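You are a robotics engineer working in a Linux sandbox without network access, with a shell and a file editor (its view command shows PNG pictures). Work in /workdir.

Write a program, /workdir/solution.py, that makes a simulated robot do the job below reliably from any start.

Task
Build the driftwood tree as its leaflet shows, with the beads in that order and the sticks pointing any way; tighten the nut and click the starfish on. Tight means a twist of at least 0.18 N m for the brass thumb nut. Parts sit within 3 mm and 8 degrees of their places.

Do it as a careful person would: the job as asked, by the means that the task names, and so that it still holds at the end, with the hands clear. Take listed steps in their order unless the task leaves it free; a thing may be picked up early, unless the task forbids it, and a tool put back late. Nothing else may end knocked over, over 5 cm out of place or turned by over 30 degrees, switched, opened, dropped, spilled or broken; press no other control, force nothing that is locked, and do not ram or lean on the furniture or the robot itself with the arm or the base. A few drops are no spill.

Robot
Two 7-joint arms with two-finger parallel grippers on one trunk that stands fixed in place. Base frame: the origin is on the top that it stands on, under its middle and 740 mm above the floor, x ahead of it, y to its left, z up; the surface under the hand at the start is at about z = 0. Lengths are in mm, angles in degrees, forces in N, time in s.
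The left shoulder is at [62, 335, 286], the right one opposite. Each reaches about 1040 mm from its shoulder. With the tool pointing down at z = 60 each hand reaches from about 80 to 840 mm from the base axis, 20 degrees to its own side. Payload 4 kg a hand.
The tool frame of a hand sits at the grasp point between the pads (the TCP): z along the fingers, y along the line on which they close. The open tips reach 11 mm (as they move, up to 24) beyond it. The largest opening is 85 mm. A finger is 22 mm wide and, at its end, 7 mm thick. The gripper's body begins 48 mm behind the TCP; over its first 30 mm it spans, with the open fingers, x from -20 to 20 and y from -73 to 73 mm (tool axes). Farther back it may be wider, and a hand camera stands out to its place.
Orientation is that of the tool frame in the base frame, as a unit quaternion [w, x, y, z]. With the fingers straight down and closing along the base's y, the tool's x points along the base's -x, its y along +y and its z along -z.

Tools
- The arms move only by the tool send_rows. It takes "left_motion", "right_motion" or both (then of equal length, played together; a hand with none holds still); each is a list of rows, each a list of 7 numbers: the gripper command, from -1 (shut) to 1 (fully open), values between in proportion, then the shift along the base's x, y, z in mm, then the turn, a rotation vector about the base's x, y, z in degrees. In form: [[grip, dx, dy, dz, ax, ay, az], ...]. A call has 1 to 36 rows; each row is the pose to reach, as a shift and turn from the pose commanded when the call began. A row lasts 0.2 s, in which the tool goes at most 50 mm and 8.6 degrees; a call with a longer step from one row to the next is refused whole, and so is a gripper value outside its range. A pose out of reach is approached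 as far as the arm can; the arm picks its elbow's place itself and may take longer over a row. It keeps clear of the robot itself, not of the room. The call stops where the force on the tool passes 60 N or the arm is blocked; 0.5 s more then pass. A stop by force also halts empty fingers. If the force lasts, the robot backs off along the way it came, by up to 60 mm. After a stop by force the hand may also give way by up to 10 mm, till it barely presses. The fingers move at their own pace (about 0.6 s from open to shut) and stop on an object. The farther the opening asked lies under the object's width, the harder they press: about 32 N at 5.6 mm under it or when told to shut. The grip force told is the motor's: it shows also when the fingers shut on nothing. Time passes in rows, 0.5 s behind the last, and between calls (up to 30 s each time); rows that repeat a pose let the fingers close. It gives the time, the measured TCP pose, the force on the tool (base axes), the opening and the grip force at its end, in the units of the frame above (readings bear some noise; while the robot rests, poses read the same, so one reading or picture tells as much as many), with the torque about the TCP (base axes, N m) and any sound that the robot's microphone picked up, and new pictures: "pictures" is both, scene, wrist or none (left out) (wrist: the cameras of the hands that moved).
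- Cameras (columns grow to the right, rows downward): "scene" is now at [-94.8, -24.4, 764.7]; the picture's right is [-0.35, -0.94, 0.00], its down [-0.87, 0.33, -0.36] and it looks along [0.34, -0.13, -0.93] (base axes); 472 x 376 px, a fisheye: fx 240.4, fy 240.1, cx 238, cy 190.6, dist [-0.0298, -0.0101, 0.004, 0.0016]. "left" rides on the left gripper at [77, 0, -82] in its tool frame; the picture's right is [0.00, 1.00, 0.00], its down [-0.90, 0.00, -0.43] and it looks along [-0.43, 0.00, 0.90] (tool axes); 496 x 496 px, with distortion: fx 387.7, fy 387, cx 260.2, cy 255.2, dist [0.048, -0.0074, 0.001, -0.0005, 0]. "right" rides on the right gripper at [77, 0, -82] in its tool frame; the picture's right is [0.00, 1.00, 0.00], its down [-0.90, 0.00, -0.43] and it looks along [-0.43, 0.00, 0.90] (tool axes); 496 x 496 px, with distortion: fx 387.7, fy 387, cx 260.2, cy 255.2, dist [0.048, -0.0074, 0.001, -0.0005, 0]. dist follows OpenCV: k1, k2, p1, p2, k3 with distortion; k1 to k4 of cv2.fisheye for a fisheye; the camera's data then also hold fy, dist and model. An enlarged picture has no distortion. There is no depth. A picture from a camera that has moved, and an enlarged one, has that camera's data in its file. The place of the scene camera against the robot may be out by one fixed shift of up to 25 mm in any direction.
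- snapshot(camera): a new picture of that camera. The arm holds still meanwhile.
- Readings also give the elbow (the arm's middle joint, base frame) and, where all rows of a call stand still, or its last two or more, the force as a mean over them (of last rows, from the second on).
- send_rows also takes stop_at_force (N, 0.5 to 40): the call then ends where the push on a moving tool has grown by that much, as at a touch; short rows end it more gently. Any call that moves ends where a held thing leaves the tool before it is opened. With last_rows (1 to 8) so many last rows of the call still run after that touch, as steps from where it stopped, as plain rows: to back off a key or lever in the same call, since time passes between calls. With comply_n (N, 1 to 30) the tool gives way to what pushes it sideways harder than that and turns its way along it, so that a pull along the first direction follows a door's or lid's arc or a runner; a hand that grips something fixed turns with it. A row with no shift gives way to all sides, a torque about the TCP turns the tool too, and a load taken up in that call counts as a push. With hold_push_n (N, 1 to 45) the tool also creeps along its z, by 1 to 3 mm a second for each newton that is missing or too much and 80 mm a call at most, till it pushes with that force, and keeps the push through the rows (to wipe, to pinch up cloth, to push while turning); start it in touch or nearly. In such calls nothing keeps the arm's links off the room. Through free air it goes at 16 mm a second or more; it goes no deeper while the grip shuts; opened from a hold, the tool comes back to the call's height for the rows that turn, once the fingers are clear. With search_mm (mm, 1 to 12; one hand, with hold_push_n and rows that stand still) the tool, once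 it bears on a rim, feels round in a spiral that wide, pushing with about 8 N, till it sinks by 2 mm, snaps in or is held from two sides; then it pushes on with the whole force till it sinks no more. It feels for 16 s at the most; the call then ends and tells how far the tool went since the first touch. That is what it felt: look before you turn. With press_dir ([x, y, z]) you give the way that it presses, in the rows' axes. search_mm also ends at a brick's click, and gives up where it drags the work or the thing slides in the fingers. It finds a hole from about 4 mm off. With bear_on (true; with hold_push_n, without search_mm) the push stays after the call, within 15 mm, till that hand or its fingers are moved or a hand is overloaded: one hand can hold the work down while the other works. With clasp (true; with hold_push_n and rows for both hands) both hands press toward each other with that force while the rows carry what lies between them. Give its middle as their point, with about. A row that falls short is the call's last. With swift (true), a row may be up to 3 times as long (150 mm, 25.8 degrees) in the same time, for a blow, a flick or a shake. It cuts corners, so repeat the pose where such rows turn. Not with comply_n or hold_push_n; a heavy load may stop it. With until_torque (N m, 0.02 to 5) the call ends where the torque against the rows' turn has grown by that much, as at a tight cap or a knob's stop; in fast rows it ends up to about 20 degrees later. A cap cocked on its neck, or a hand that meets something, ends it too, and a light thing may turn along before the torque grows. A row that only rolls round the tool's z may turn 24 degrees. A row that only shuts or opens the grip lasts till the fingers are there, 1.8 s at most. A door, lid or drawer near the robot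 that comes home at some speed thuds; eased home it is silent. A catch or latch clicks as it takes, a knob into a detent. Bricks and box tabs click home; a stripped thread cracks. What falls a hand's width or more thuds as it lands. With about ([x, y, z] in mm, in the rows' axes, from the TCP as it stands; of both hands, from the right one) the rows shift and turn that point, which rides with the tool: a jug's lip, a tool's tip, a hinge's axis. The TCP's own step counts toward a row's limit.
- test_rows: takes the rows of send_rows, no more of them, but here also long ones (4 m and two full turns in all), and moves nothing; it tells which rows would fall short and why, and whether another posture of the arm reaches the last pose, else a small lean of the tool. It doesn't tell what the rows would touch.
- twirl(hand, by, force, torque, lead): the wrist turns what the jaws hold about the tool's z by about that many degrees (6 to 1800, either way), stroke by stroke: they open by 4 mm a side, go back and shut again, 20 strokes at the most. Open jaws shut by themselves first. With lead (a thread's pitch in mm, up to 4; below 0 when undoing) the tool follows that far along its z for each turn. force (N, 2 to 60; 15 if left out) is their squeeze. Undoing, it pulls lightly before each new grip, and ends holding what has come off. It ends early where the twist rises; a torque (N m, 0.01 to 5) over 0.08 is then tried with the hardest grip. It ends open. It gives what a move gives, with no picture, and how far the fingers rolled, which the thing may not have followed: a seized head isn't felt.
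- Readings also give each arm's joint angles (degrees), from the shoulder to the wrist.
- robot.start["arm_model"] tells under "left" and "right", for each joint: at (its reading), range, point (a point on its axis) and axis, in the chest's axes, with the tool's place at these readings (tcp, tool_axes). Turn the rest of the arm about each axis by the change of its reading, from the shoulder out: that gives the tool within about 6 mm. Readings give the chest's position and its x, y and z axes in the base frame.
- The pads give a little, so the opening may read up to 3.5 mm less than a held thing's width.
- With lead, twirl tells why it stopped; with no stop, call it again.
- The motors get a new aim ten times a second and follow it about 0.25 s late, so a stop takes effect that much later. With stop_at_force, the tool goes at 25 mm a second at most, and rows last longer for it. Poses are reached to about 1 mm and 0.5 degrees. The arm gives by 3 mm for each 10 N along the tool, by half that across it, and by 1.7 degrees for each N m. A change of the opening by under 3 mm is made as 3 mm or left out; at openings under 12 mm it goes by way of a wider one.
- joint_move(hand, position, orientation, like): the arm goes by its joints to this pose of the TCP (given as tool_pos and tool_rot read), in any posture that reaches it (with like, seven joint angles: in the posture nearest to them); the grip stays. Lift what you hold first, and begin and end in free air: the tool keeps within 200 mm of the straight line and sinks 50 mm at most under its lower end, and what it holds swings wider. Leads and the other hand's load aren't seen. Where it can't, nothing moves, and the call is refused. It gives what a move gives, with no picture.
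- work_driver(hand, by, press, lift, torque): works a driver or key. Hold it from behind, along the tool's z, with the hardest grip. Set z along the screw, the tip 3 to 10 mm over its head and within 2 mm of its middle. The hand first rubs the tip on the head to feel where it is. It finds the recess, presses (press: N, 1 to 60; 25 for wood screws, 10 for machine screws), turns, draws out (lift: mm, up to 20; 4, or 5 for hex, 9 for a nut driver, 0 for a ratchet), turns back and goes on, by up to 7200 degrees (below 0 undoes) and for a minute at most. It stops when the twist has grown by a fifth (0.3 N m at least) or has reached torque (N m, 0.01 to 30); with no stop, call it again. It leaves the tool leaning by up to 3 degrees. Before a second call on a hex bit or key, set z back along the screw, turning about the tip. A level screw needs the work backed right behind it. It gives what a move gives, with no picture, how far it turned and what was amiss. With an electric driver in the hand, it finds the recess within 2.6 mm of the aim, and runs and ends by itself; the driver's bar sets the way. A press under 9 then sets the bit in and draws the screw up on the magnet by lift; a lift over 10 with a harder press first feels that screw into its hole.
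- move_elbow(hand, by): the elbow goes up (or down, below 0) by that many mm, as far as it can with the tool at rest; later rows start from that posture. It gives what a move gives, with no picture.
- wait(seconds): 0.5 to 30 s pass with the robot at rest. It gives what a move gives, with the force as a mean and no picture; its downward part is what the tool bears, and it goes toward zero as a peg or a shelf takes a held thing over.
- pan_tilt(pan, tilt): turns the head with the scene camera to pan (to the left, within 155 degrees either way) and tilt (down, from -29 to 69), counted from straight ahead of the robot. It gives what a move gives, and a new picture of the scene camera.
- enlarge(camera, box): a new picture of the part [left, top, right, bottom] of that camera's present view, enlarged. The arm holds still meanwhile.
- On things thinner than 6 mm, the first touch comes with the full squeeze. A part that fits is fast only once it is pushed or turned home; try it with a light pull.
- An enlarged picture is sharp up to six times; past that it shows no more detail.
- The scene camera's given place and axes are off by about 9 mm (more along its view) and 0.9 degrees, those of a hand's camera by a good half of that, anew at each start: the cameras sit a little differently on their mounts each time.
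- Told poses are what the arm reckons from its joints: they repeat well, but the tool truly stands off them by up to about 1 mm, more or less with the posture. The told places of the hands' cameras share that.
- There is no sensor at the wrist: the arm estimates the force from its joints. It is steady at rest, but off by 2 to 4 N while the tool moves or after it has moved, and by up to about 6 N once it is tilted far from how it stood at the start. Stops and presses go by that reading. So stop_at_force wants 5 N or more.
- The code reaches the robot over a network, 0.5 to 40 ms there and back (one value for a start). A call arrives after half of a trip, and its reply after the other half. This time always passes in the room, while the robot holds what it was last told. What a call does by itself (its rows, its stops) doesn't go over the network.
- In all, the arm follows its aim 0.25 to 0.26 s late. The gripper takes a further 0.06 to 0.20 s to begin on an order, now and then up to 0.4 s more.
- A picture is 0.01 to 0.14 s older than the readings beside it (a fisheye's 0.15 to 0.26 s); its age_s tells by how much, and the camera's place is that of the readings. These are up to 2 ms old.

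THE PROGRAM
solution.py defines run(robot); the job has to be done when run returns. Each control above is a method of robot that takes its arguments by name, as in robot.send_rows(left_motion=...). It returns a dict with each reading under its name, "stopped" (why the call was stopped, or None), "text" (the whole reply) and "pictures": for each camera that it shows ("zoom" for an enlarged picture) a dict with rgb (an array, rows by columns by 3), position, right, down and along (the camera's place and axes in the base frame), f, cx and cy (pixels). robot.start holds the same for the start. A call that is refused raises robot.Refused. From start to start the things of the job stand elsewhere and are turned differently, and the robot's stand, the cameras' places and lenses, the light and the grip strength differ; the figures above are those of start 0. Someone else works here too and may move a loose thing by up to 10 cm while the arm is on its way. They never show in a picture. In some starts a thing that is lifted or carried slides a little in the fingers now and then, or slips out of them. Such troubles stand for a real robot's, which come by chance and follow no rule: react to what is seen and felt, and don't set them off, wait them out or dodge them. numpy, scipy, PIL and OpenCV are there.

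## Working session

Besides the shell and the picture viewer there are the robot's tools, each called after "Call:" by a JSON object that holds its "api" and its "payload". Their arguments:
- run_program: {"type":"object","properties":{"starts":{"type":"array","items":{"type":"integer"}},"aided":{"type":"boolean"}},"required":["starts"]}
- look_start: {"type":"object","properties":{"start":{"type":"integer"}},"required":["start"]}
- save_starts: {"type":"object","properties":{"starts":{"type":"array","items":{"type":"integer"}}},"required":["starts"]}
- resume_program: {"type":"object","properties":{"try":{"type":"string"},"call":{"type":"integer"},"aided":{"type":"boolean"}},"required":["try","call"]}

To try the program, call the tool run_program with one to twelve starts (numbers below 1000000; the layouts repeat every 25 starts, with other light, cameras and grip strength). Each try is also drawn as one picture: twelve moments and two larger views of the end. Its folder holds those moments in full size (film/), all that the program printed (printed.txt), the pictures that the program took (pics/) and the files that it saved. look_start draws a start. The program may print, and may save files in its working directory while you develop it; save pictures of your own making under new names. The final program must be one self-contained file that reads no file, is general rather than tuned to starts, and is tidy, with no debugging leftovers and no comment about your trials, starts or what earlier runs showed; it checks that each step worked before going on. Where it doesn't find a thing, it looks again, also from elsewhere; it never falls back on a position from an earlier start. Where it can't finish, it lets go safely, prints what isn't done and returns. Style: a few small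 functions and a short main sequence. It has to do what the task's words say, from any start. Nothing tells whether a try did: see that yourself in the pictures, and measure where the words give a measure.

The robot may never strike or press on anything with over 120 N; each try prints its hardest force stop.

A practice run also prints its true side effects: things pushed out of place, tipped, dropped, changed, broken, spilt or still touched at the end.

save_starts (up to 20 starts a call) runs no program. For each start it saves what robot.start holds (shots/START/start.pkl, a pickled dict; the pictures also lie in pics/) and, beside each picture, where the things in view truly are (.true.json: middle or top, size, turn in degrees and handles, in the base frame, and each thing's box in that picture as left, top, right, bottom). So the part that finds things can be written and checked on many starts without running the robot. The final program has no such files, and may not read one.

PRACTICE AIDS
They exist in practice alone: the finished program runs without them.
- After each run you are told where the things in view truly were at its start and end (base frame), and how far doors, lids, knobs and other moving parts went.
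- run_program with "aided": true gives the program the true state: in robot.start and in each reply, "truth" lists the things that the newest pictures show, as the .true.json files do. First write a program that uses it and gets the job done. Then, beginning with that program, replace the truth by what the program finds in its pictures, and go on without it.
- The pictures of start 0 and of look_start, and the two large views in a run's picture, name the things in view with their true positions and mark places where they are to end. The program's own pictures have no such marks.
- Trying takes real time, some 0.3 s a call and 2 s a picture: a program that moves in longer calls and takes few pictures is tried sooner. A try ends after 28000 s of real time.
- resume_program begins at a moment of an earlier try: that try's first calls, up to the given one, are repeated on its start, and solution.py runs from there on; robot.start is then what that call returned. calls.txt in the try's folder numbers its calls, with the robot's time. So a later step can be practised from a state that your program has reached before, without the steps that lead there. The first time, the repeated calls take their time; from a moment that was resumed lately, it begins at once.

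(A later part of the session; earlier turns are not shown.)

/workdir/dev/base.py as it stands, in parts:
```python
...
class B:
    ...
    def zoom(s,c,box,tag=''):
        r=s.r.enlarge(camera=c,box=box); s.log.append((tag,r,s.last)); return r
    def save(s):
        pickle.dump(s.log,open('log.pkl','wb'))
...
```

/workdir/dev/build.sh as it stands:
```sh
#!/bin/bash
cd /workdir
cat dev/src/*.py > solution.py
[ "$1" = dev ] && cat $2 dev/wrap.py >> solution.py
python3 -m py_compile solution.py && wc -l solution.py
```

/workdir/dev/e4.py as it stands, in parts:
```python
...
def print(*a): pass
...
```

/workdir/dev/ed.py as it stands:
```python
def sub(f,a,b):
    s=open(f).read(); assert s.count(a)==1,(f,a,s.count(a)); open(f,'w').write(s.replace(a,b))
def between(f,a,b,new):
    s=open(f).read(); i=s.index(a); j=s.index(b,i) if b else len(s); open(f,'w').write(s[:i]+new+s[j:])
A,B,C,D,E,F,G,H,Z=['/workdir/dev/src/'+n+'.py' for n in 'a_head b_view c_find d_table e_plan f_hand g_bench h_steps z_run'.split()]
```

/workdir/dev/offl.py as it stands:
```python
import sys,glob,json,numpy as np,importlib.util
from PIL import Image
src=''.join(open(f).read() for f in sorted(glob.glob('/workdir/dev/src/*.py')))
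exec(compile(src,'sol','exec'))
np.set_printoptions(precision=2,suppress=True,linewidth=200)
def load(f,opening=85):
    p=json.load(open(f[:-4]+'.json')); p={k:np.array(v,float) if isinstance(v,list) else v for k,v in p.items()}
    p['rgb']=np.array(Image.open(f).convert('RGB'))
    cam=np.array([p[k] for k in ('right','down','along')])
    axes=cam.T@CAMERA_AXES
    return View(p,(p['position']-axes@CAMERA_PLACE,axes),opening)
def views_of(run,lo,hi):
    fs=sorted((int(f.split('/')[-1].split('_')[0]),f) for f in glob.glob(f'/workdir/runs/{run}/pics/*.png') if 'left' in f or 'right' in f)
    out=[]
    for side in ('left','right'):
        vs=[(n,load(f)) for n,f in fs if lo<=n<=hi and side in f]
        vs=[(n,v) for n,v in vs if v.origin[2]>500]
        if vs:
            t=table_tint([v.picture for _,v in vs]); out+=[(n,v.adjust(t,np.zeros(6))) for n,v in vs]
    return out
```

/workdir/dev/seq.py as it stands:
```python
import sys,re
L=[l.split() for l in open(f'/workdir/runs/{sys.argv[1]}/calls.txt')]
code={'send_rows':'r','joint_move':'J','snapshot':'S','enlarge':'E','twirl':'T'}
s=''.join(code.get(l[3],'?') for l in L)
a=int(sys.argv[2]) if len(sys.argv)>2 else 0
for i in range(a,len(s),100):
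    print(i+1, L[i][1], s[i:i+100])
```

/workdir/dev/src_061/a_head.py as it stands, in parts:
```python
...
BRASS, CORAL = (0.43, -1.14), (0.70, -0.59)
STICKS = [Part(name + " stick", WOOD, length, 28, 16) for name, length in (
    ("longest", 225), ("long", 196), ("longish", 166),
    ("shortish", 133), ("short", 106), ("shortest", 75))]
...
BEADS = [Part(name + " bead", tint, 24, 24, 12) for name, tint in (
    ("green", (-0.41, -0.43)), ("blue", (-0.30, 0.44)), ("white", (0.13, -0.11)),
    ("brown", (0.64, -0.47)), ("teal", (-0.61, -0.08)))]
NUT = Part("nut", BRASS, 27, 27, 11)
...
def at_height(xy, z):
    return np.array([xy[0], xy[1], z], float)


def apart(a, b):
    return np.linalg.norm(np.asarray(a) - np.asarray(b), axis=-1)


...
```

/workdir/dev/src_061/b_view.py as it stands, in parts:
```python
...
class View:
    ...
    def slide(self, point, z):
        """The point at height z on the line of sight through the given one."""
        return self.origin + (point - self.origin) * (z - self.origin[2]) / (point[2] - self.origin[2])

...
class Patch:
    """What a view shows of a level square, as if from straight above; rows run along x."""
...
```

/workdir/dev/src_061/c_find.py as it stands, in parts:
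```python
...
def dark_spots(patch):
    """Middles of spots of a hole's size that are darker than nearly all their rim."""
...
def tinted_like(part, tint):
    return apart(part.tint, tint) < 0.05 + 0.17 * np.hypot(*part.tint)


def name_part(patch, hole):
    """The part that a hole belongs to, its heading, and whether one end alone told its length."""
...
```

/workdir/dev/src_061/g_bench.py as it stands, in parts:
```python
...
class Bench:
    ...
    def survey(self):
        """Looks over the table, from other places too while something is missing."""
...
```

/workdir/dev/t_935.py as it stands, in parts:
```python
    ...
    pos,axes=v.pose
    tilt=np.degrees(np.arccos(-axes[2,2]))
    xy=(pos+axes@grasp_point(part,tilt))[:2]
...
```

```bash
cd /workdir/dev && cat > t_close2.py <<'EOF'
from offl import *
import pickle
R=pickle.load(open('/tmp/close.pkl','rb'))
parts=[STICKS[0]]+BEADS+[NUT]
G={p.name:[] for p in parts}
for r in R:
    run,n,side,z,tilt,con,c,around,d=r
    if not np.isfinite(c).all() or d>14 or con<0.12: continue
    p=min(parts,key=lambda p:apart(p.tint,c[:2]))
    if apart(CORAL,c[:2])<0.1 and c[2]>around[2]+0.1: continue
    if apart(p.tint,c[:2])>0.45 or apart(c[:2],0)<0.1: continue
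    t=np.array(p.tint); u=t/np.hypot(*t)
    G[p.name].append((c[:2]@u/np.hypot(*t),c[0]*-u[1]+c[1]*u[0],con,apart(c[:2],t)/(0.05+0.17*np.hypot(*t)),c[2],c[2]-around[2],run,n))
for k,v in G.items():
    a=np.array([x[:6] for x in v]); q=[0,1,5,50,95,99,100]
    print(k,len(a)); 
    for i,nm in enumerate(('scale','across','contrast','off/tol','light','rel')): print('   ',nm,np.percentile(a[:,i],q))
    print('    worst off',[(x[6],x[7],round(x[3],2)) for x in sorted(v,key=lambda x:-x[3])[:6]])
    print('    low contrast',[(x[6],x[7],round(x[2],2)) for x in sorted(v,key=lambda x:x[2])[:6]])
EOF
python3 t_close2.py
```

```text
longest stick 1991
    scale [0.8  0.91 0.93 1.01 1.08 1.46 1.8 ]
    across [-0.35 -0.18 -0.02 -0.    0.01  0.02  0.03]
    contrast [0.33 0.51 1.25 2.   2.55 2.75 3.08]
    off/tol [0.   0.02 0.03 0.13 0.3  2.14 4.13]
    light [3.49 3.9  4.1  4.65 5.12 5.26 5.43]
    rel [-0.6  -0.37 -0.07  0.12  0.24  0.31  0.72]
    worst off [('045_start509', 776, np.float64(4.13)), ('058_start917', 468, np.float64(3.8)), ('037_start360', 438, np.float64(3.46)), ('050_start612', 590, np.float64(3.41)), ('058_start917', 470, np.float64(3.31)), ('062_start926', 490, np.float64(3.23))]
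    low contrast [('037_start350', 492, 0.33), ('050_start612', 590, 0.39), ('062_start926', 490, 0.4), ('036_start336', 490, 0.42), ('036_start339', 473, 0.43), ('058_start904', 503, 0.44)]
green bead 226
    scale [1.   1.01 1.03 1.06 1.11 1.15 1.26]
    across [-0.05 -0.05 -0.02 -0.01  0.01  0.02  0.02]
    contrast [0.84 0.96 1.08 1.66 2.19 2.42 2.45]
    off/tol [0.04 0.07 0.11 0.25 0.46 0.59 1.05]
    light [3.38 3.82 3.96 4.25 4.64 4.76 4.84]
    rel [-0.3  -0.27 -0.26 -0.2  -0.12 -0.06 -0.  ]
    worst off [('062_start935', 109, np.float64(1.05)), ('062_start935', 107, np.float64(0.91)), ('042_start404', 109, np.float64(0.6)), ('042_start404', 107, np.float64(0.56)), ('050_start618', 110, np.float64(0.52)), ('050_start618', 107, np.float64(0.52))]
    low contrast [('058_start914', 108, 0.84), ('058_start914', 110, 0.89), ('042_start417', 147, 0.95), ('052_start704', 107, 0.99), ('042_start417', 145, 0.99), ('062_start919', 113, 1.03)]
blue bead 228
    scale [0.96 0.98 1.   1.08 1.16 1.21 1.23]
    across [-0.03 -0.02 -0.02  0.    0.04  0.06  0.07]
    contrast [0.87 0.92 1.06 1.67 2.1  2.27 2.31]
    off/tol [0.06 0.07 0.1  0.31 0.63 0.88 1.02]
    light [3.42 3.53 3.98 4.24 4.56 4.75 4.96]
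    rel [-0.38 -0.36 -0.34 -0.27 -0.2  -0.11 -0.05]
    worst off [('062_start935', 163, np.float64(1.02)), ('062_start935', 199, np.float64(0.99)), ('062_start935', 197, np.float64(0.88)), ('042_start404', 190, np.float64(0.87)), ('050_start618', 172, np.float64(0.75)), ('042_start404', 188, np.float64(0.75))]
    low contrast [('036_start336', 181, 0.87), ('042_start423', 171, 0.89), ('050_start605', 188, 0.91), ('058_start905', 195, 0.97), ('062_start919', 170, 0.97), ('042_start423', 173, 0.98)]
white bead 232
    scale [0.63 0.76 0.85 0.97 1.07 1.1  1.44]
    across [-0.11 -0.04 -0.01  0.    0.01  0.04  0.04]
    contrast [0.4  0.44 1.57 2.15 2.59 2.72 2.79]
    off/tol [0.01 0.02 0.05 0.15 0.42 0.8  1.65]
    light [3.76 4.24 4.65 4.99 5.37 5.49 5.52]
    rel [-0.53 -0.24  0.43  0.5   0.6   0.75  0.78]
    worst off [('036_start336', 552, np.float64(1.65)), ('050_start606', 568, np.float64(0.86)), ('052_start704', 496, np.float64(0.83)), ('050_start618', 427, np.float64(0.74)), ('050_start604', 498, np.float64(0.73)), ('062_start920', 227, np.float64(0.55))]
    low contrast [('050_start606', 568, 0.4), ('050_start604', 498, 0.42), ('050_start618', 427, 0.43), ('036_start336', 552, 0.44), ('052_start704', 496, 0.46), ('050_start605', 462, 0.48)]
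brown bead 380
    scale [0.7  0.73 0.79 1.04 1.14 1.21 1.25]
    across [-0.39 -0.37 -0.31 -0.06 -0.01  0.    0.02]
    contrast [0.33 0.37 0.45 1.18 2.02 2.17 2.31]
    off/tol [0.   0.03 0.11 0.6  1.76 2.15 2.32]
    light [3.13 3.37 3.7  4.13 4.49 4.58 4.71]
    rel [-0.78 -0.63 -0.55 -0.44 -0.06  0.05  0.1 ]
    worst off [('033_start300', 529, np.float64(2.32)), ('052_start711', 627, np.float64(2.28)), ('042_start415', 513, np.float64(2.25)), ('037_start366', 592, np.float64(2.16)), ('052_start715', 513, np.float64(2.15)), ('050_start605', 464, np.float64(2.14))]
    low contrast [('050_start604', 496, 0.33), ('033_start309', 624, 0.34), ('042_start405', 463, 0.35), ('042_start404', 543, 0.37), ('053_start816', 534, 0.37), ('036_start321', 592, 0.37)]
teal bead 229
    scale [1.02 1.03 1.04 1.09 1.22 1.27 1.31]
    across [-0.04 -0.03 -0.03 -0.01  0.01  0.02  0.02]
    contrast [1.03 1.06 1.16 1.81 2.27 2.36 2.46]
    off/tol [0.11 0.13 0.18 0.37 0.89 1.09 1.23]
    light [3.62 3.7  3.93 4.48 4.84 5.02 5.2 ]
    rel [-0.09 -0.09 -0.07 -0.01  0.11  0.15  0.21]
    worst off [('062_start935', 558, np.float64(1.23)), ('062_start935', 697, np.float64(1.11)), ('062_start935', 556, np.float64(1.1)), ('062_start935', 487, np.float64(1.07)), ('062_start935', 454, np.float64(1.04)), ('062_start935', 627, np.float64(1.03))]
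    low contrast [('058_start905', 354, 1.03), ('052_start704', 382, 1.06), ('037_start359', 466, 1.06), ('052_start704', 380, 1.07), ('052_start720', 350, 1.07), ('052_start720', 348, 1.07)]
nut 256
    scale [0.66 0.71 0.83 1.05 1.15 1.19 1.25]
    across [-0.15 -0.11 -0.07 -0.02  0.02  0.04  0.12]
    contrast [0.31 0.49 0.65 1.07 1.53 1.69 1.99]
    off/tol [0.   0.02 0.05 0.26 1.01 1.41 1.66]
    light [3.26 3.46 3.65 4.12 4.52 4.67 4.83]
    rel [-1.16 -1.05 -0.77 -0.33  0.13  0.23  0.27]
    worst off [('050_start606', 546, np.float64(1.66)), ('052_start715', 491, np.float64(1.43)), ('053_start803', 518, np.float64(1.42)), ('037_start362', 495, np.float64(1.4)), ('045_start512', 587, np.float64(1.35)), ('058_start912', 612, np.float64(1.33))]
    low contrast [('033_start309', 588, 0.31), ('033_start309', 659, 0.36), ('052_start705', 463, 0.48), ('033_start309', 424, 0.5), ('045_start512', 540, 0.53), ('062_start919', 412, 0.54)]
```

```bash
cd /workdir/dev && sed -i 's/np.arccos(-axes\[2,2\])/np.arccos(min(1,-axes[2,2]))/' t_935.py && python3 t_935.py | grep "^892"; python3 - <<'EOF'
import pickle,numpy as np
np.set_printoptions(precision=2,suppress=True)
R=pickle.load(open('/tmp/close.pkl','rb'))
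# nut looks only: tilt 0 and brass
for r in R:
    if r[0]=='062_start935' and r[1]>880: print(r)
N=[r for r in R if abs(r[4])<3 and r[6][1]<-0.8 and r[8]<14]
t=np.array([.43,-1.14]);u=t/np.hypot(*t)
a=np.array([(r[6][:2]@u/np.hypot(*t),r[6][0]*-u[1]+r[6][1]*u[0],r[5]) for r in N]); print(len(a)); print(np.percentile(a,[0,1,5,50,95,99,100],axis=0).T)
EOF
cat t_stock.py | head -40
```

```text
892 nut want (0.43, -1.14) got [ 0.06 -0.15  3.22] off 1.05 tol 0.26 around [-0.02 -0.01  3.43] table share 0.83 False
892 nut want (0.43, -1.14) got [ 0.48 -1.42  3.27] off 0.29 tol 0.26 around [-0.02 -0.    3.51] table share 1.00 False
('062_start935', 890, 'right', 255.5, 0.0, 1.1942458152770996, array([ 0.47, -1.38,  3.48], dtype=float32), array([-0.01, -0.01,  3.62], dtype=float32), 2.7313000567495416)
('062_start935', 892, 'right', 150.7, 0.0, 0.8228137493133545, array([ 0.48, -1.43,  3.26], dtype=float32), array([-0.02, -0.  ,  3.51], dtype=float32), 5.393514624064731)
('062_start935', 923, 'right', 255.5, -0.0, 1.315758228302002, array([ 0.48, -1.3 ,  3.65], dtype=float32), array([-0.  , -0.01,  3.62], dtype=float32), 5.769748694700652)
('062_start935', 925, 'right', 150.8, -0.0, 1.0034027099609375, array([ 0.47, -1.32,  3.55], dtype=float32), array([-0.01, -0.01,  3.58], dtype=float32), 7.51864349467377)
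('062_start935', 966, 'right', 281.0, 22.981010887015618, 0.6770453453063965, array([ 0.69, -0.53,  3.81], dtype=float32), array([ 0.02, -0.01,  3.9 ], dtype=float32), 16.83448840921518)
('062_start935', 968, 'right', 176.0, 23.16833707167407, 0.7925279140472412, array([ 0.7 , -0.53,  3.62], dtype=float32), array([ 0.01, -0.01,  3.72], dtype=float32), 13.67515996250134)
('062_start935', 983, 'right', 284.9, 50.318459496114826, 0.5438354015350342, array([ 0.55, -0.71,  3.65], dtype=float32), array([ 0.03, -0.  ,  3.88], dtype=float32), 1.7262676501632117)
('062_start935', 985, 'right', 179.6, 50.33478407116857, 0.5379300117492676, array([ 0.5 , -0.71,  3.66], dtype=float32), array([ 0.03, -0.01,  3.95], dtype=float32), 3.929376540877711)
236
[[ 0.93  0.96  0.99  1.05  1.15  1.19  1.25]
 [-0.15 -0.07 -0.05 -0.02  0.01  0.03  0.03]
 [ 0.5   0.55  0.67  1.07  1.52  1.7   1.99]]
# t_stock.py RUN n0 n1 : per-view finds of tour views with call number in range
import sys,glob,pickle
exec(''.join(open(f).read() for f in sorted(glob.glob('/workdir/dev/src/[a-y]_*.py'))))
def dbg(*a): pass
L=[e for e in pickle.load(open(f'/workdir/runs/{sys.argv[1]}/log.pkl','rb')) if e['tag'].startswith('tour') and int(sys.argv[2])<=e['n']<=int(sys.argv[3])]
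S={}
for e in L:
    t=table_tint([x['picture'] for x in L if x['hand']==e['hand']])
    v=View(e['picture'],e['pose'],e['opening'],t,e['mount'])
    for part,place,doubt in find_parts(v,v.origin[:2],400,1.25): S.setdefault(part.name,[]).append('%d:%d,%d%s'%(e['n'],*place.xy,'?'*doubt))
for k,v in S.items(): print(k,len(v),' '.join(v[:7]))
```

```bash
cd /workdir/dev && cat > edit1.py <<'EOF'
from ed import *
sub(C,'''    return apart(part.tint, tint) < 0.05 + 0.17 * np.hypot(*part.tint)
''','''    """Whether a tint is a part's; some cameras show colours more strongly, above all in the shade."""
    misses = [apart(np.multiply(part.tint, strength), tint) for strength in (1, 1.2)]
    return np.minimum(*misses) < 0.05 + 0.17 * np.hypot(*part.tint)
''')
EOF
python3 edit1.py; cat > t_survey.py <<'EOF'
import offl
from offl import *
import os,pickle
from multiprocessing import Pool
new=offl.tinted_like
def old(part,tint): return apart(part.tint, tint) < 0.05 + 0.17 * np.hypot(*part.tint)
def one(run):
    fs=sorted((int(f.split('/')[-1].split('_')[0]),f) for f in glob.glob(f'/workdir/runs/{run}/pics/*zoom.png'))
    vs=views_of(run,1,fs[0][0]); out=[]
    for n,v in vs:
        patch=Patch(v,at_height(v.origin[:2],12),400,1.25)
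        for h in dark_spots(patch):
            r=[]
            for f in (old,new):
                offl.tinted_like=f; x=name_part(patch,h); r.append(x and x[0].name)
            if any(r): out.append((run,n,v.slide(at_height(h,12),11)[:2],*r))
    return out
if __name__=='__main__':
    runs=[r for r in sorted(os.listdir('/workdir/runs')) if int(r[:3]) in (33,36,37,42,45,50,52,53,58,62)]
    with Pool(2) as p: res=sum(p.map(one,runs),[])
    pickle.dump(res,open('/tmp/survey.pkl','wb')); print(len(runs),len(res))
EOF
time OMP_NUM_THREADS=1 timeout 570 python3 t_survey.py 2>&1 | tail -3
```

```text
114 6250
real	5m38.849s
user	9m27.001s
sys	0m18.052s
```

```bash
cd /workdir/dev && cat > t_survey2.py <<'EOF'
import pickle,numpy as np,collections
R=pickle.load(open('/tmp/survey.pkl','rb'))
# reference place per layout and part: median of the old finds
ref=collections.defaultdict(list)
for run,n,xy,o,w in R:
    if o: ref[int(run.split('start')[1])%25,o].append(xy)
ref={k:np.median(v,axis=0) for k,v in ref.items()}
C=collections.Counter()
for run,n,xy,o,w in R:
    lay=int(run.split('start')[1])%25
    for tag,name in (('old',o),('new',w)):
        if name and name!='stick':
            good=(lay,name) in ref and np.linalg.norm(xy-ref[lay,name])<30
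            C[tag,good]+=1
            if not good: print(tag,run,n,name,xy.round(),ref.get((lay,name),np.zeros(2)).round())
print(C)
EOF
python3 t_survey2.py | tail -40
```

```text
old 037_start359 13 shortish stick [213. 299.] [ 525. -280.]
new 037_start359 13 shortish stick [213. 299.] [ 525. -280.]
old 042_start405 13 white bead [394. 296.] [ 596. -263.]
new 042_start405 13 white bead [394. 296.] [ 596. -263.]
old 045_start508 30 white bead [ 543. -251.] [ 372. -257.]
new 045_start508 30 white bead [ 543. -251.] [ 372. -257.]
old 045_start509 15 green bead [426. 523.] [ 441. -127.]
new 045_start509 15 green bead [426. 523.] [ 441. -127.]
old 053_start810 30 white bead [ 798. -266.] [ 387. -496.]
new 053_start810 30 white bead [ 798. -266.] [ 387. -496.]
old 058_start902 28 white bead [ 836. -102.] [ 469. -295.]
new 058_start902 28 white bead [ 836. -102.] [ 469. -295.]
old 058_start912 29 white bead [ 846. -409.] [ 366. -644.]
new 058_start912 29 white bead [ 846. -409.] [ 366. -644.]
old 058_start912 29 white bead [ 847. -441.] [ 366. -644.]
new 058_start912 29 white bead [ 847. -441.] [ 366. -644.]
Counter({('new', np.True_): 6202, ('old', np.True_): 6199, ('old', np.False_): 8, ('new', np.False_): 8})
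```

```bash
cd /workdir/dev && python3 t_935.py | grep -v "^left\|^right" | awk '{print $1,$2,$NF}' | tr '\n' ';'; python3 - <<'EOF'
import pickle,numpy as np
np.set_printoptions(precision=3,suppress=True)
R=pickle.load(open('/tmp/close.pkl','rb'))
W=[r for r in R if r[5]>0.8 and r[8]<14 and np.linalg.norm(r[6][:2]-(0.24,-0.19))<0.1]
d=np.array([np.linalg.norm(r[6][:2]-(0.24,-0.19)) for r in W]); print(len(W),np.percentile(d,[50,95,99,99.8,100]))
for i in np.argsort(-d)[:12]: print(W[i][0],W[i][1],W[i][6],W[i][7])
print([ (r[1],r[6]) for r in W if r[0]=='062_start935' and r[2]=='right'])
EOF
```

```text
{'left': array([-0.27, dtype=float32)};163 blue True;298 brown True;333 brown True;333 brown False;454 teal True;487 teal True;487 teal False;558 teal True;627 teal True;697 teal True;767 teal False;767 teal True;892 nut False;892 nut True;161 blue True;331 brown True;1939 [0.013 0.027 0.035 0.041 0.07 ]
050_start623 635 [ 0.204 -0.251  4.64 ] [0.004 0.002 4.798]
033_start318 237 [ 0.264 -0.237  3.957] [ 0.053 -0.063  3.923]
033_start318 235 [ 0.261 -0.23   4.013] [ 0.06  -0.062  3.975]
050_start615 371 [ 0.269 -0.219  4.328] [ 0.018 -0.018  4.22 ]
062_start935 428 [ 0.275 -0.211  3.905] [ 0.037 -0.018  3.953]
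042_start404 162 [ 0.268 -0.219  4.648] [ 0.049 -0.039  4.653]
062_start935 430 [ 0.276 -0.208  3.985] [ 0.023 -0.022  4.061]
037_start351 296 [ 0.24  -0.23   3.983] [ 0.024 -0.04   3.901]
037_start351 294 [ 0.248 -0.228  4.045] [ 0.024 -0.042  3.918]
042_start407 326 [ 0.26  -0.223  4.003] [ 0.022 -0.021  4.056]
050_start618 306 [ 0.272 -0.212  3.836] [ 0.045 -0.022  3.845]
042_start407 328 [ 0.261 -0.22   3.971] [ 0.019 -0.025  4.043]
[(134, array([ 0.269, -0.206,  3.491], dtype=float32)), (136, array([ 0.264, -0.202,  3.682], dtype=float32)), (223, array([ 0.258, -0.197,  4.206], dtype=float32)), (225, array([ 0.256, -0.198,  4.233], dtype=float32)), (273, array([ 0.257, -0.221,  3.856], dtype=float32)), (275, array([ 0.259, -0.217,  3.769], dtype=float32)), (428, array([ 0.275, -0.211,  3.905], dtype=float32)), (430, array([ 0.276, -0.208,  3.985], dtype=float32)), (864, array([ 0.253, -0.191,  4.222], dtype=float32)), (866, array([ 0.254, -0.192,  4.105], dtype=float32))]
```

```bash
cd /workdir && dev/build.sh && awk 'length>120' solution.py | wc -l; cp solution.py dev/final_063.py; rm -rf dev/src_063; cp -r dev/src dev/src_063
```

```text
1255 solution.py
0
```

Call:
{"api": "run_program", "payload": {"starts": [1002,1003,1005,1006,1008,1010,1012,1016,1017,1023]}}

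```text
start 1002: the program ran to its end; ended at 1090 s after 530 calls; force stops 0; side effects: none; picture: runs/063_start1002/film.png
truly, at the start (base frame, mm): stone foot middle [315.0, -27.0, 114.0], turned -49.0 degrees; longest driftwood stick middle [508.0, 240.0, 8.0], turned 163.0 degrees; long driftwood stick middle [294.0, -342.0, 8.0], turned 102.0 degrees; longish driftwood stick middle [277.0, 289.0, 8.0], turned -4.0 degrees; white sea glass bead middle [472.0, -298.0, 6.0], turned -178.0 degrees; shortish driftwood stick middle [142.0, -27.0, 8.0], turned -88.0 degrees; brown sea glass bead middle [558.0, -348.0, 6.0], turned 103.0 degrees; short driftwood stick middle [468.0, 98.0, 8.0], turned -73.0 degrees; teal sea glass bead middle [400.0, -341.0, 6.0], turned -145.0 degrees; shortest driftwood stick middle [159.0, 151.0, 8.0], turned -64.0 degrees; starfish topper middle [427.0, -230.0, 8.0], turned -120.0 degrees; driftwood tree leaflet middle [631.0, -63.0, 133.0], turned -90.0 degrees
truly, at the end (base frame, mm): stone foot middle [315.0, -27.0, 114.0], turned -49.0 degrees; longest driftwood stick middle [315.0, -26.0, 52.0], turned 135.0 degrees; long driftwood stick middle [315.0, -27.0, 80.0], turned 135.0 degrees; longish driftwood stick middle [314.0, -28.0, 108.0], turned -135.0 degrees; shortish driftwood stick middle [315.0, -26.0, 136.0], turned -45.0 degrees; short driftwood stick middle [314.0, -28.0, 164.0], turned -120.0 degrees; shortest driftwood stick middle [314.0, -28.0, 192.0], turned -136.0 degrees; brass thumb nut middle [315.0, -27.0, 205.0], turned 29.0 degrees; starfish topper middle [315.0, -27.0, 247.0], turned -48.0 degrees; palm trunk middle [260.0, 495.0, 37.0], turned -90.0 degrees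; keeper cottage middle [270.0, 585.0, 19.0], turned -90.0 degrees
The longish stick: it slipped out of the fingers. Trying again.

start 1003: the program ran to its end; ended at 1142 s after 574 calls; force stops 0; side effects: none; picture: runs/063_start1003/film.png
truly, at the start (base frame, mm): stone foot middle [325.0, -62.0, 114.0], turned -91.0 degrees; longest driftwood stick middle [458.0, 162.0, 8.0], turned 96.0 degrees; green sea glass bead middle [468.0, -160.0, 6.0], turned 46.0 degrees; long driftwood stick middle [261.0, -288.0, 8.0], turned -93.0 degrees; blue sea glass bead middle [580.0, -467.0, 6.0], turned -31.0 degrees; longish driftwood stick middle [89.0, 158.0, 8.0], turned -179.0 degrees; white sea glass bead middle [443.0, -335.0, 6.0], turned 6.0 degrees; shortish driftwood stick middle [430.0, -403.0, 8.0], turned -16.0 degrees; short driftwood stick middle [311.0, 116.0, 8.0], turned -84.0 degrees; teal sea glass bead middle [486.0, -96.0, 6.0], turned 173.0 degrees; shortest driftwood stick middle [94.0, 33.0, 8.0], turned -116.0 degrees; brass thumb nut middle [164.0, -181.0, 6.0], turned 178.0 degrees; starfish topper middle [359.0, -222.0, 8.0], turned 155.0 degrees; driftwood tree leaflet middle [631.0, -90.0, 133.0], turned -90.0 degrees
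truly, at the end (base frame, mm): stone foot middle [325.0, -62.0, 114.0], turned -91.0 degrees; longest driftwood stick middle [324.0, -61.0, 52.0], turned 45.0 degrees; long driftwood stick middle [324.0, -62.0, 80.0], turned 135.0 degrees; longish driftwood stick middle [324.0, -61.0, 108.0], turned 135.0 degrees; shortish driftwood stick middle [325.0, -63.0, 136.0], turned -135.0 degrees; short driftwood stick middle [324.0, -63.0, 164.0], turned -120.0 degrees; shortest driftwood stick middle [323.0, -63.0, 192.0], turned -135.0 degrees; brass thumb nut middle [325.0, -62.0, 205.0], turned -173.0 degrees; starfish topper middle [325.0, -62.0, 247.0], turned 0.0 degrees; keeper cottage middle [270.0, 535.0, 19.0], turned -90.0 degrees
The longest stick: it slipped out of the fingers. Trying again.
The long stick: it slipped out of the fingers. Trying again.

start 1005: the program ran to its end; ended at 1238 s after 601 calls; force stops 0; side effects: none; picture: runs/063_start1005/film.png
truly, at the start (base frame, mm): stone foot middle [343.0, -53.0, 114.0], turned 85.0 degrees; longest driftwood stick middle [394.0, 290.0, 8.0], turned -87.0 degrees; green sea glass bead middle [477.0, -117.0, 6.0], turned -69.0 degrees; long driftwood stick middle [208.0, 74.0, 8.0], turned -98.0 degrees; longish driftwood stick middle [250.0, 261.0, 8.0], turned 162.0 degrees; white sea glass bead middle [596.0, -268.0, 6.0], turned -60.0 degrees; shortish driftwood stick middle [185.0, -203.0, 8.0], turned 152.0 degrees; short driftwood stick middle [321.0, 130.0, 8.0], turned -173.0 degrees; teal sea glass bead middle [421.0, 69.0, 6.0], turned -156.0 degrees; shortest driftwood stick middle [204.0, 418.0, 8.0], turned 88.0 degrees; brass thumb nut middle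 [363.0, -165.0, 6.0], turned -172.0 degrees; starfish topper middle [484.0, 286.0, 8.0], turned 42.0 degrees; driftwood tree leaflet middle [630.0, -5.0, 133.0], turned -93.0 degrees
truly, at the end (base frame, mm): stone foot middle [343.0, -53.0, 114.0], turned 85.0 degrees; longest driftwood stick middle [343.0, -53.0, 52.0], turned -165.0 degrees; long driftwood stick middle [344.0, -54.0, 80.0], turned -165.0 degrees; longish driftwood stick middle [342.0, -53.0, 108.0], turned 150.0 degrees; shortish driftwood stick middle [343.0, -54.0, 136.0], turned 166.0 degrees; short driftwood stick middle [342.0, -53.0, 164.0], turned 150.0 degrees; shortest driftwood stick middle [345.0, -53.0, 192.0], turned 14.0 degrees; brass thumb nut middle [343.0, -53.0, 205.0], turned -164.0 degrees; starfish topper middle [343.0, -53.0, 247.0], turned -4.0 degrees; palm trunk middle [260.0, 545.0, 37.0], turned -90.0 degrees; palm trunk middle [260.0, 485.0, 37.0], turned -90.0 degrees
The longest stick: it slipped out of the fingers. Trying again.
The shortest stick: the fingers did not close on it. Trying again.
The starfish: it slipped out of the fingers. Trying again.

start 1006: the program ran to its end; ended at 1069 s after 541 calls; force stops 0; side effects: none; picture: runs/063_start1006/film.png
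truly, at the start (base frame, mm): stone foot middle [325.0, -113.0, 114.0], turned -94.0 degrees; longest driftwood stick middle [461.0, 161.0, 8.0], turned -84.0 degrees; long driftwood stick middle [294.0, -337.0, 8.0], turned -112.0 degrees; longish driftwood stick middle [128.0, 133.0, 8.0], turned -119.0 degrees; white sea glass bead middle [431.0, -354.0, 6.0], turned -104.0 degrees; shortish driftwood stick middle [444.0, -51.0, 8.0], turned -77.0 degrees; brown sea glass bead middle [420.0, -411.0, 6.0], turned -72.0 degrees; short driftwood stick middle [312.0, 70.0, 8.0], turned -39.0 degrees; shortest driftwood stick middle [237.0, 249.0, 8.0], turned 107.0 degrees; brass thumb nut middle [503.0, -27.0, 6.0], turned -87.0 degrees; starfish topper middle [199.0, -73.0, 8.0], turned 71.0 degrees; driftwood tree leaflet middle [641.0, -59.0, 133.0], turned -91.0 degrees
truly, at the end (base frame, mm): stone foot middle [325.0, -113.0, 114.0], turned -94.0 degrees; longest driftwood stick middle [326.0, -113.0, 52.0], turned 75.0 degrees; long driftwood stick middle [326.0, -112.0, 80.0], turned -75.0 degrees; longish driftwood stick middle [325.0, -112.0, 108.0], turned 104.0 degrees; shortish driftwood stick middle [325.0, -112.0, 136.0], turned -59.0 degrees; short driftwood stick middle [324.0, -114.0, 164.0], turned -120.0 degrees; shortest driftwood stick middle [324.0, -112.0, 192.0], turned 119.0 degrees; brass thumb nut middle [325.0, -113.0, 205.0], turned -179.0 degrees; starfish topper middle [325.0, -113.0, 247.0], turned -4.0 degrees; keeper cottage middle [270.0, 535.0, 19.0], turned -90.0 degrees
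The longest stick: it slipped out of the fingers. Trying again.
The short stick: it is not where it was. Trying again.

start 1008: the program ran to its end; ended at 1034 s after 503 calls; force stops 0; side effects: none; picture: runs/063_start1008/film.png
truly, at the start (base frame, mm): stone foot middle [280.0, -57.0, 114.0], turned -115.0 degrees; longest driftwood stick middle [490.0, 166.0, 8.0], turned -171.0 degrees; green sea glass bead middle [491.0, -211.0, 6.0], turned 10.0 degrees; long driftwood stick middle [268.0, -277.0, 8.0], turned -92.0 degrees; longish driftwood stick middle [174.0, 126.0, 8.0], turned -111.0 degrees; white sea glass bead middle [374.0, -258.0, 6.0], turned 149.0 degrees; shortish driftwood stick middle [156.0, -284.0, 8.0], turned -85.0 degrees; brown sea glass bead middle [424.0, -268.0, 6.0], turned 56.0 degrees; short driftwood stick middle [283.0, 208.0, 8.0], turned 75.0 degrees; teal sea glass bead middle [509.0, -377.0, 6.0], turned 0.0 degrees; shortest driftwood stick middle [425.0, -40.0, 8.0], turned -113.0 degrees; starfish topper middle [433.0, -371.0, 8.0], turned 50.0 degrees; driftwood tree leaflet middle [635.0, -160.0, 133.0], turned -90.0 degrees
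truly, at the end (base frame, mm): stone foot middle [280.0, -57.0, 114.0], turned -115.0 degrees; longest driftwood stick middle [280.0, -57.0, 52.0], turned -45.0 degrees; green sea glass bead middle [280.0, -56.0, 66.0], turned -123.0 degrees; long driftwood stick middle [280.0, -57.0, 80.0], turned -45.0 degrees; longish driftwood stick middle [280.0, -55.0, 108.0], turned 59.0 degrees; shortish driftwood stick middle [281.0, -56.0, 136.0], turned -120.0 degrees; short driftwood stick middle [279.0, -57.0, 164.0], turned -120.0 degrees; shortest driftwood stick middle [279.0, -57.0, 192.0], turned -136.0 degrees; brass thumb nut middle [280.0, -57.0, 205.0], turned -103.0 degrees; starfish topper middle [280.0, -57.0, 247.0], turned -24.0 degrees; keeper cottage middle [270.0, 535.0, 19.0], turned -90.0 degrees

start 1010: the program ran to its end; ended at 1059 s after 498 calls; force stops 0; side effects: none; picture: runs/063_start1010/film.png
truly, at the start (base frame, mm): stone foot middle [319.0, -389.0, 114.0], turned -87.0 degrees; longest driftwood stick middle [475.0, -87.0, 8.0], turned 54.0 degrees; green sea glass bead middle [347.0, -601.0, 6.0], turned 132.0 degrees; long driftwood stick middle [143.0, -633.0, 8.0], turned -154.0 degrees; blue sea glass bead middle [460.0, -415.0, 6.0], turned 23.0 degrees; longish driftwood stick middle [256.0, -179.0, 8.0], turned -86.0 degrees; white sea glass bead middle [386.0, -496.0, 6.0], turned -26.0 degrees; brown sea glass bead middle [357.0, -667.0, 6.0], turned 106.0 degrees; short driftwood stick middle [313.0, -151.0, 8.0], turned -84.0 degrees; teal sea glass bead middle [304.0, -519.0, 6.0], turned -13.0 degrees; shortest driftwood stick middle [313.0, -22.0, 8.0], turned 141.0 degrees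; brass thumb nut middle [436.0, -335.0, 6.0], turned 60.0 degrees; starfish topper middle [422.0, -248.0, 8.0], turned 86.0 degrees; palm trunk middle [260.0, 85.0, 37.0], turned -90.0 degrees; palm crown middle [350.0, 119.0, 15.0], turned -90.0 degrees; palm crown middle [445.0, 119.0, 15.0], turned -90.0 degrees
truly, at the end (base frame, mm): stone foot middle [319.0, -389.0, 114.0], turned -87.0 degrees; longest driftwood stick middle [320.0, -388.0, 52.0], turned 61.0 degrees; long driftwood stick middle [319.0, -388.0, 80.0], turned -120.0 degrees; longish driftwood stick middle [319.0, -389.0, 108.0], turned -120.0 degrees; shortish driftwood stick middle [318.0, -389.0, 136.0], turned 120.0 degrees; short driftwood stick middle [319.0, -390.0, 164.0], turned -89.0 degrees; shortest driftwood stick middle [319.0, -387.0, 192.0], turned 90.0 degrees; brass thumb nut middle [319.0, -389.0, 205.0], turned 9.0 degrees; starfish topper middle [319.0, -389.0, 247.0], turned 3.0 degrees
The starfish: the left arm did not get through (out of reach). Trying again.

start 1012: the program ran to its end; ended at 1044 s after 499 calls; force stops 0; side effects: none; picture: runs/063_start1012/film.png
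truly, at the start (base frame, mm): stone foot middle [194.0, -411.0, 114.0], turned -4.0 degrees; longest driftwood stick middle [422.0, -101.0, 8.0], turned 65.0 degrees; green sea glass bead middle [505.0, -619.0, 6.0], turned 164.0 degrees; long driftwood stick middle [151.0, -658.0, 8.0], turned 68.0 degrees; blue sea glass bead middle [486.0, -461.0, 6.0], turned -50.0 degrees; longish driftwood stick middle [231.0, -155.0, 8.0], turned -92.0 degrees; white sea glass bead middle [362.0, -649.0, 6.0], turned 90.0 degrees; shortish driftwood stick middle [377.0, -528.0, 8.0], turned -64.0 degrees; brown sea glass bead middle [304.0, -421.0, 6.0], turned 130.0 degrees; short driftwood stick middle [224.0, -305.0, 8.0], turned 176.0 degrees; teal sea glass bead middle [584.0, -643.0, 6.0], turned -175.0 degrees; shortest driftwood stick middle [255.0, -3.0, 8.0], turned 52.0 degrees; brass thumb nut middle [424.0, -314.0, 6.0], turned 99.0 degrees; starfish topper middle [400.0, -393.0, 8.0], turned 86.0 degrees; palm trunk middle [260.0, 85.0, 37.0], turned -90.0 degrees; palm crown middle [350.0, 119.0, 15.0], turned -90.0 degrees
truly, at the end (base frame, mm): stone foot middle [194.0, -411.0, 114.0], turned -4.0 degrees; longest driftwood stick middle [195.0, -411.0, 52.0], turned 121.0 degrees; long driftwood stick middle [194.0, -411.0, 80.0], turned -59.0 degrees; longish driftwood stick middle [194.0, -410.0, 108.0], turned 120.0 degrees; white sea glass bead middle [194.0, -411.0, 122.0], turned 153.0 degrees; shortish driftwood stick middle [195.0, -412.0, 136.0], turned -134.0 degrees; brown sea glass bead middle [194.0, -412.0, 150.0], turned 114.0 degrees; short driftwood stick middle [195.0, -410.0, 164.0], turned 75.0 degrees; teal sea glass bead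 middle [195.0, -411.0, 178.0], turned -129.0 degrees; shortest driftwood stick middle [195.0, -410.0, 192.0], turned 60.0 degrees; brass thumb nut middle [194.0, -411.0, 205.0], turned 15.0 degrees; starfish topper middle [194.0, -411.0, 247.0], turned -1.0 degrees

start 1016: the program ran to its end; ended at 1346 s after 652 calls; force stops 0; side effects: none; picture: runs/063_start1016/film.png
truly, at the start (base frame, mm): stone foot middle [195.0, -281.0, 114.0], turned 91.0 degrees; longest driftwood stick middle [307.0, 138.0, 8.0], turned -6.0 degrees; long driftwood stick middle [318.0, -392.0, 8.0], turned 1.0 degrees; blue sea glass bead middle [329.0, -451.0, 6.0], turned -87.0 degrees; longish driftwood stick middle [167.0, -104.0, 8.0], turned -104.0 degrees; white sea glass bead middle [467.0, -305.0, 6.0], turned 121.0 degrees; shortish driftwood stick middle [503.0, -454.0, 8.0], turned 160.0 degrees; brown sea glass bead middle [593.0, -549.0, 6.0], turned -77.0 degrees; short driftwood stick middle [377.0, -154.0, 8.0], turned -24.0 degrees; shortest driftwood stick middle [470.0, -91.0, 8.0], turned -98.0 degrees; brass thumb nut middle [122.0, 49.0, 6.0], turned 161.0 degrees; starfish topper middle [330.0, -13.0, 8.0], turned 154.0 degrees; driftwood tree leaflet middle [641.0, -159.0, 133.0], turned -91.0 degrees
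truly, at the end (base frame, mm): stone foot middle [195.0, -281.0, 114.0], turned 91.0 degrees; longest driftwood stick middle [195.0, -280.0, 52.0], turned -15.0 degrees; long driftwood stick middle [195.0, -280.0, 80.0], turned -45.0 degrees; longish driftwood stick middle [196.0, -281.0, 108.0], turned -46.0 degrees; shortish driftwood stick middle [195.0, -280.0, 136.0], turned -45.0 degrees; short driftwood stick middle [194.0, -282.0, 164.0], turned -90.0 degrees; teal sea glass bead middle [195.0, -280.0, 178.0], turned 158.0 degrees; shortest driftwood stick middle [194.0, -281.0, 192.0], turned -136.0 degrees; brass thumb nut middle [195.0, -281.0, 205.0], turned 47.0 degrees; starfish topper middle [195.0, -281.0, 247.0], turned 2.0 degrees
The longest stick: it slipped out of the fingers. Trying again.
The long stick: the fingers met something. Trying again.
The shortish stick: it slipped out of the fingers. Trying again.
The starfish: the left arm did not get through (out of reach). Trying again.

start 1017: the program ran to its end; ended at 971 s after 482 calls; force stops 0; side effects: none; picture: runs/063_start1017/film.png
truly, at the start (base frame, mm): stone foot middle [398.0, -440.0, 114.0], turned 30.0 degrees; longest driftwood stick middle [378.0, -191.0, 8.0], turned 92.0 degrees; green sea glass bead middle [479.0, -245.0, 6.0], turned -21.0 degrees; long driftwood stick middle [191.0, -590.0, 8.0], turned -139.0 degrees; blue sea glass bead middle [353.0, -699.0, 6.0], turned 99.0 degrees; longish driftwood stick middle [147.0, -105.0, 8.0], turned -103.0 degrees; white sea glass bead middle [301.0, -759.0, 6.0], turned -123.0 degrees; shortish driftwood stick middle [203.0, -395.0, 8.0], turned 66.0 degrees; brown sea glass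 bead middle [148.0, -714.0, 6.0], turned 52.0 degrees; short driftwood stick middle [461.0, -141.0, 8.0], turned -87.0 degrees; teal sea glass bead middle [484.0, -639.0, 6.0], turned 42.0 degrees; shortest driftwood stick middle [162.0, -251.0, 8.0], turned -32.0 degrees; brass thumb nut middle [297.0, -247.0, 6.0], turned 3.0 degrees; starfish topper middle [380.0, -622.0, 8.0], turned -145.0 degrees; palm trunk middle [260.0, 85.0, 37.0], turned -90.0 degrees; palm crown middle [350.0, 119.0, 15.0], turned -90.0 degrees
truly, at the end (base frame, mm): stone foot middle [399.0, -439.0, 114.0], turned 30.0 degrees; longest driftwood stick middle [399.0, -440.0, 52.0], turned 136.0 degrees; long driftwood stick middle [399.0, -439.0, 80.0], turned -120.0 degrees; longish driftwood stick middle [398.0, -441.0, 108.0], turned -120.0 degrees; shortish driftwood stick middle [398.0, -440.0, 136.0], turned 91.0 degrees; short driftwood stick middle [399.0, -441.0, 164.0], turned -90.0 degrees; shortest driftwood stick middle [398.0, -441.0, 192.0], turned -120.0 degrees; brass thumb nut middle [399.0, -439.0, 205.0], turned -31.0 degrees; starfish topper middle [399.0, -439.0, 247.0], turned 120.0 degrees
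The long stick: it is not where it was. Trying again.

start 1023: the program ran to its end; ended at 1032 s after 501 calls; force stops 0; side effects: none; picture: runs/063_start1023/film.png
truly, at the start (base frame, mm): stone foot middle [167.0, 106.0, 114.0], turned 6.0 degrees; longest driftwood stick middle [442.0, 348.0, 8.0], turned 83.0 degrees; long driftwood stick middle [157.0, -124.0, 8.0], turned -158.0 degrees; longish driftwood stick middle [360.0, 76.0, 8.0], turned 83.0 degrees; white sea glass bead middle [426.0, -75.0, 6.0], turned -104.0 degrees; shortish driftwood stick middle [556.0, -287.0, 8.0], turned 20.0 degrees; short driftwood stick middle [193.0, 259.0, 8.0], turned -12.0 degrees; shortest driftwood stick middle [310.0, 325.0, 8.0], turned -13.0 degrees; starfish topper middle [325.0, -164.0, 8.0], turned -41.0 degrees; driftwood tree leaflet middle [631.0, 10.0, 133.0], turned -90.0 degrees; palm crown middle [445.0, 519.0, 15.0], turned -90.0 degrees; palm crown middle [350.0, 519.0, 15.0], turned -90.0 degrees; palm trunk middle [260.0, 485.0, 37.0], turned -90.0 degrees; palm trunk middle [260.0, 545.0, 37.0], turned -90.0 degrees; sand snowman middle [475.0, 625.0, 27.0], turned -90.0 degrees; cottage roof middle [380.0, 635.0, 22.0], turned -90.0 degrees
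truly, at the end (base frame, mm): stone foot middle [167.0, 106.0, 114.0], turned 6.0 degrees; longest driftwood stick middle [168.0, 107.0, 52.0], turned -165.0 degrees; long driftwood stick middle [168.0, 107.0, 80.0], turned -165.0 degrees; longish driftwood stick middle [167.0, 107.0, 108.0], turned 165.0 degrees; shortish driftwood stick middle [167.0, 106.0, 136.0], turned -165.0 degrees; short driftwood stick middle [168.0, 106.0, 164.0], turned -31.0 degrees; shortest driftwood stick middle [166.0, 107.0, 192.0], turned 149.0 degrees; brass thumb nut middle [167.0, 106.0, 205.0], turned 176.0 degrees; starfish topper middle [167.0, 106.0, 247.0], turned -84.0 degrees; palm trunk middle [260.0, 545.0, 37.0], turned -90.0 degrees; palm trunk middle [260.0, 485.0, 37.0], turned -90.0 degrees; palm crown middle [350.0, 519.0, 15.0], turned -90.0 degrees
The shortish stick: the fingers did not close on it. Trying again.
```

```bash
cd /workdir; cat > dev/fails.py <<'EOF'
import sys,glob,json
for run in sys.argv[1:]:
    fs=sorted((int(f.split('/')[-1].split('_')[0]),f) for f in glob.glob(f'/workdir/runs/{run}/pics/*.png') if 'scene' not in f)
    vs=[(n,f,json.load(open(f[:-4]+'.json'))['position'][2]) for n,f in fs if n>0]
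    high=lambda v:v[2]>500 and 'zoom' not in v[1]
    print(run,[(vs[i-1][0],a[0],round(a[2]),b[0]) for i,(a,b) in enumerate(zip(vs,vs[1:])) if not high(a) and high(b)])
EOF
python3 dev/fails.py 063_start{1005,1006,1010,1016,1017,1023}; for s in 1010 1016; do python3 dev/seq.py 063_start$s 400; done
```

```text
063_start1005 [(77, 79, 180, 91), (418, 424, 182, 435), (551, 553, 157, 564)]
063_start1006 [(77, 79, 180, 91), (355, 357, 158, 364)]
063_start1010 [(435, 447, 294, 458)]
063_start1016 [(78, 80, 181, 92), (179, 181, 169, 192), (373, 375, 180, 386), (591, 606, 294, 617)]
063_start1017 [(136, 138, 177, 145)]
063_start1023 [(253, 255, 169, 266)]
401 852.0 ErrrrrrrrrJSJSJSJSJSrJJSJSJSJSJSrJJSJSJSJSJSrJJSJSJSJSJSrJJSJSJSJSJSrJJSJSJSJSJSJrrrrrrrrJrrrrrrrJ
401 730.7 rrrrJJJJrEErrrrrrrEJJrrSrSrrrrrJJJrEErrrrrrrEJrrSrSrrrrrJrEErrrrrrrEJrrSrSrrrrrJJrEErrrrrrrEJJrrSrSr
501 871.9 rrrrJJJrEErrrrrrrrEJrrErrTrTrTrTTrJJrrSrSrrrrrJJJJJJJrErrrrrrrrrJSJSJSJSJSrJJSJSJSJSJSrJJSJSJSJSJSrJ
601 1229.6 JSJSJSJSJSrJJSJSJSJSJSrJJSJSJSJSJSJrrrrrrrrJrrrrrrrJ
```

```bash
cd /workdir && cat > dev/pics2.py <<'EOF'
import sys,glob
from PIL import Image, ImageDraw
names=sys.argv[1:]; S=330; C=4
im=Image.new('RGB',(S*C,S*((len(names)+C-1)//C)))
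for i,a in enumerate(names):
    run,n=a.split(':'); f=glob.glob(f'/workdir/runs/{run}/pics/{int(n):03d}_*.png')[0]
    p=Image.open(f).convert('RGB').resize((S,S)); ImageDraw.Draw(p).text((4,4),run+' '+f.split('/')[-1],fill=(255,255,0))
    im.paste(p,(S*(i%C),S*(i//C)))
im.save('/workdir/dev/m.png')
EOF
python3 dev/pics2.py 063_start1005:{418,424} 063_start1006:{355,357} 063_start1016:{179,181} 063_start1017:{136,138} 063_start1023:{253,255} 063_start1010:447 063_start1016:606; sed -n '400,411p' runs/063_start1010/calls.txt | cut -c1-260
```

```text
400 852.0 s send_rows
401 852.0 s enlarge
402 853.2 s send_rows
403 853.9 s send_rows
404 854.9 s send_rows
405 855.8 s send_rows
406 857.4 s send_rows
407 858.3 s send_rows
408 859.5 s send_rows
409 860.8 s send_rows
410 861.7 s send_rows
411 867.0 s joint_move
```

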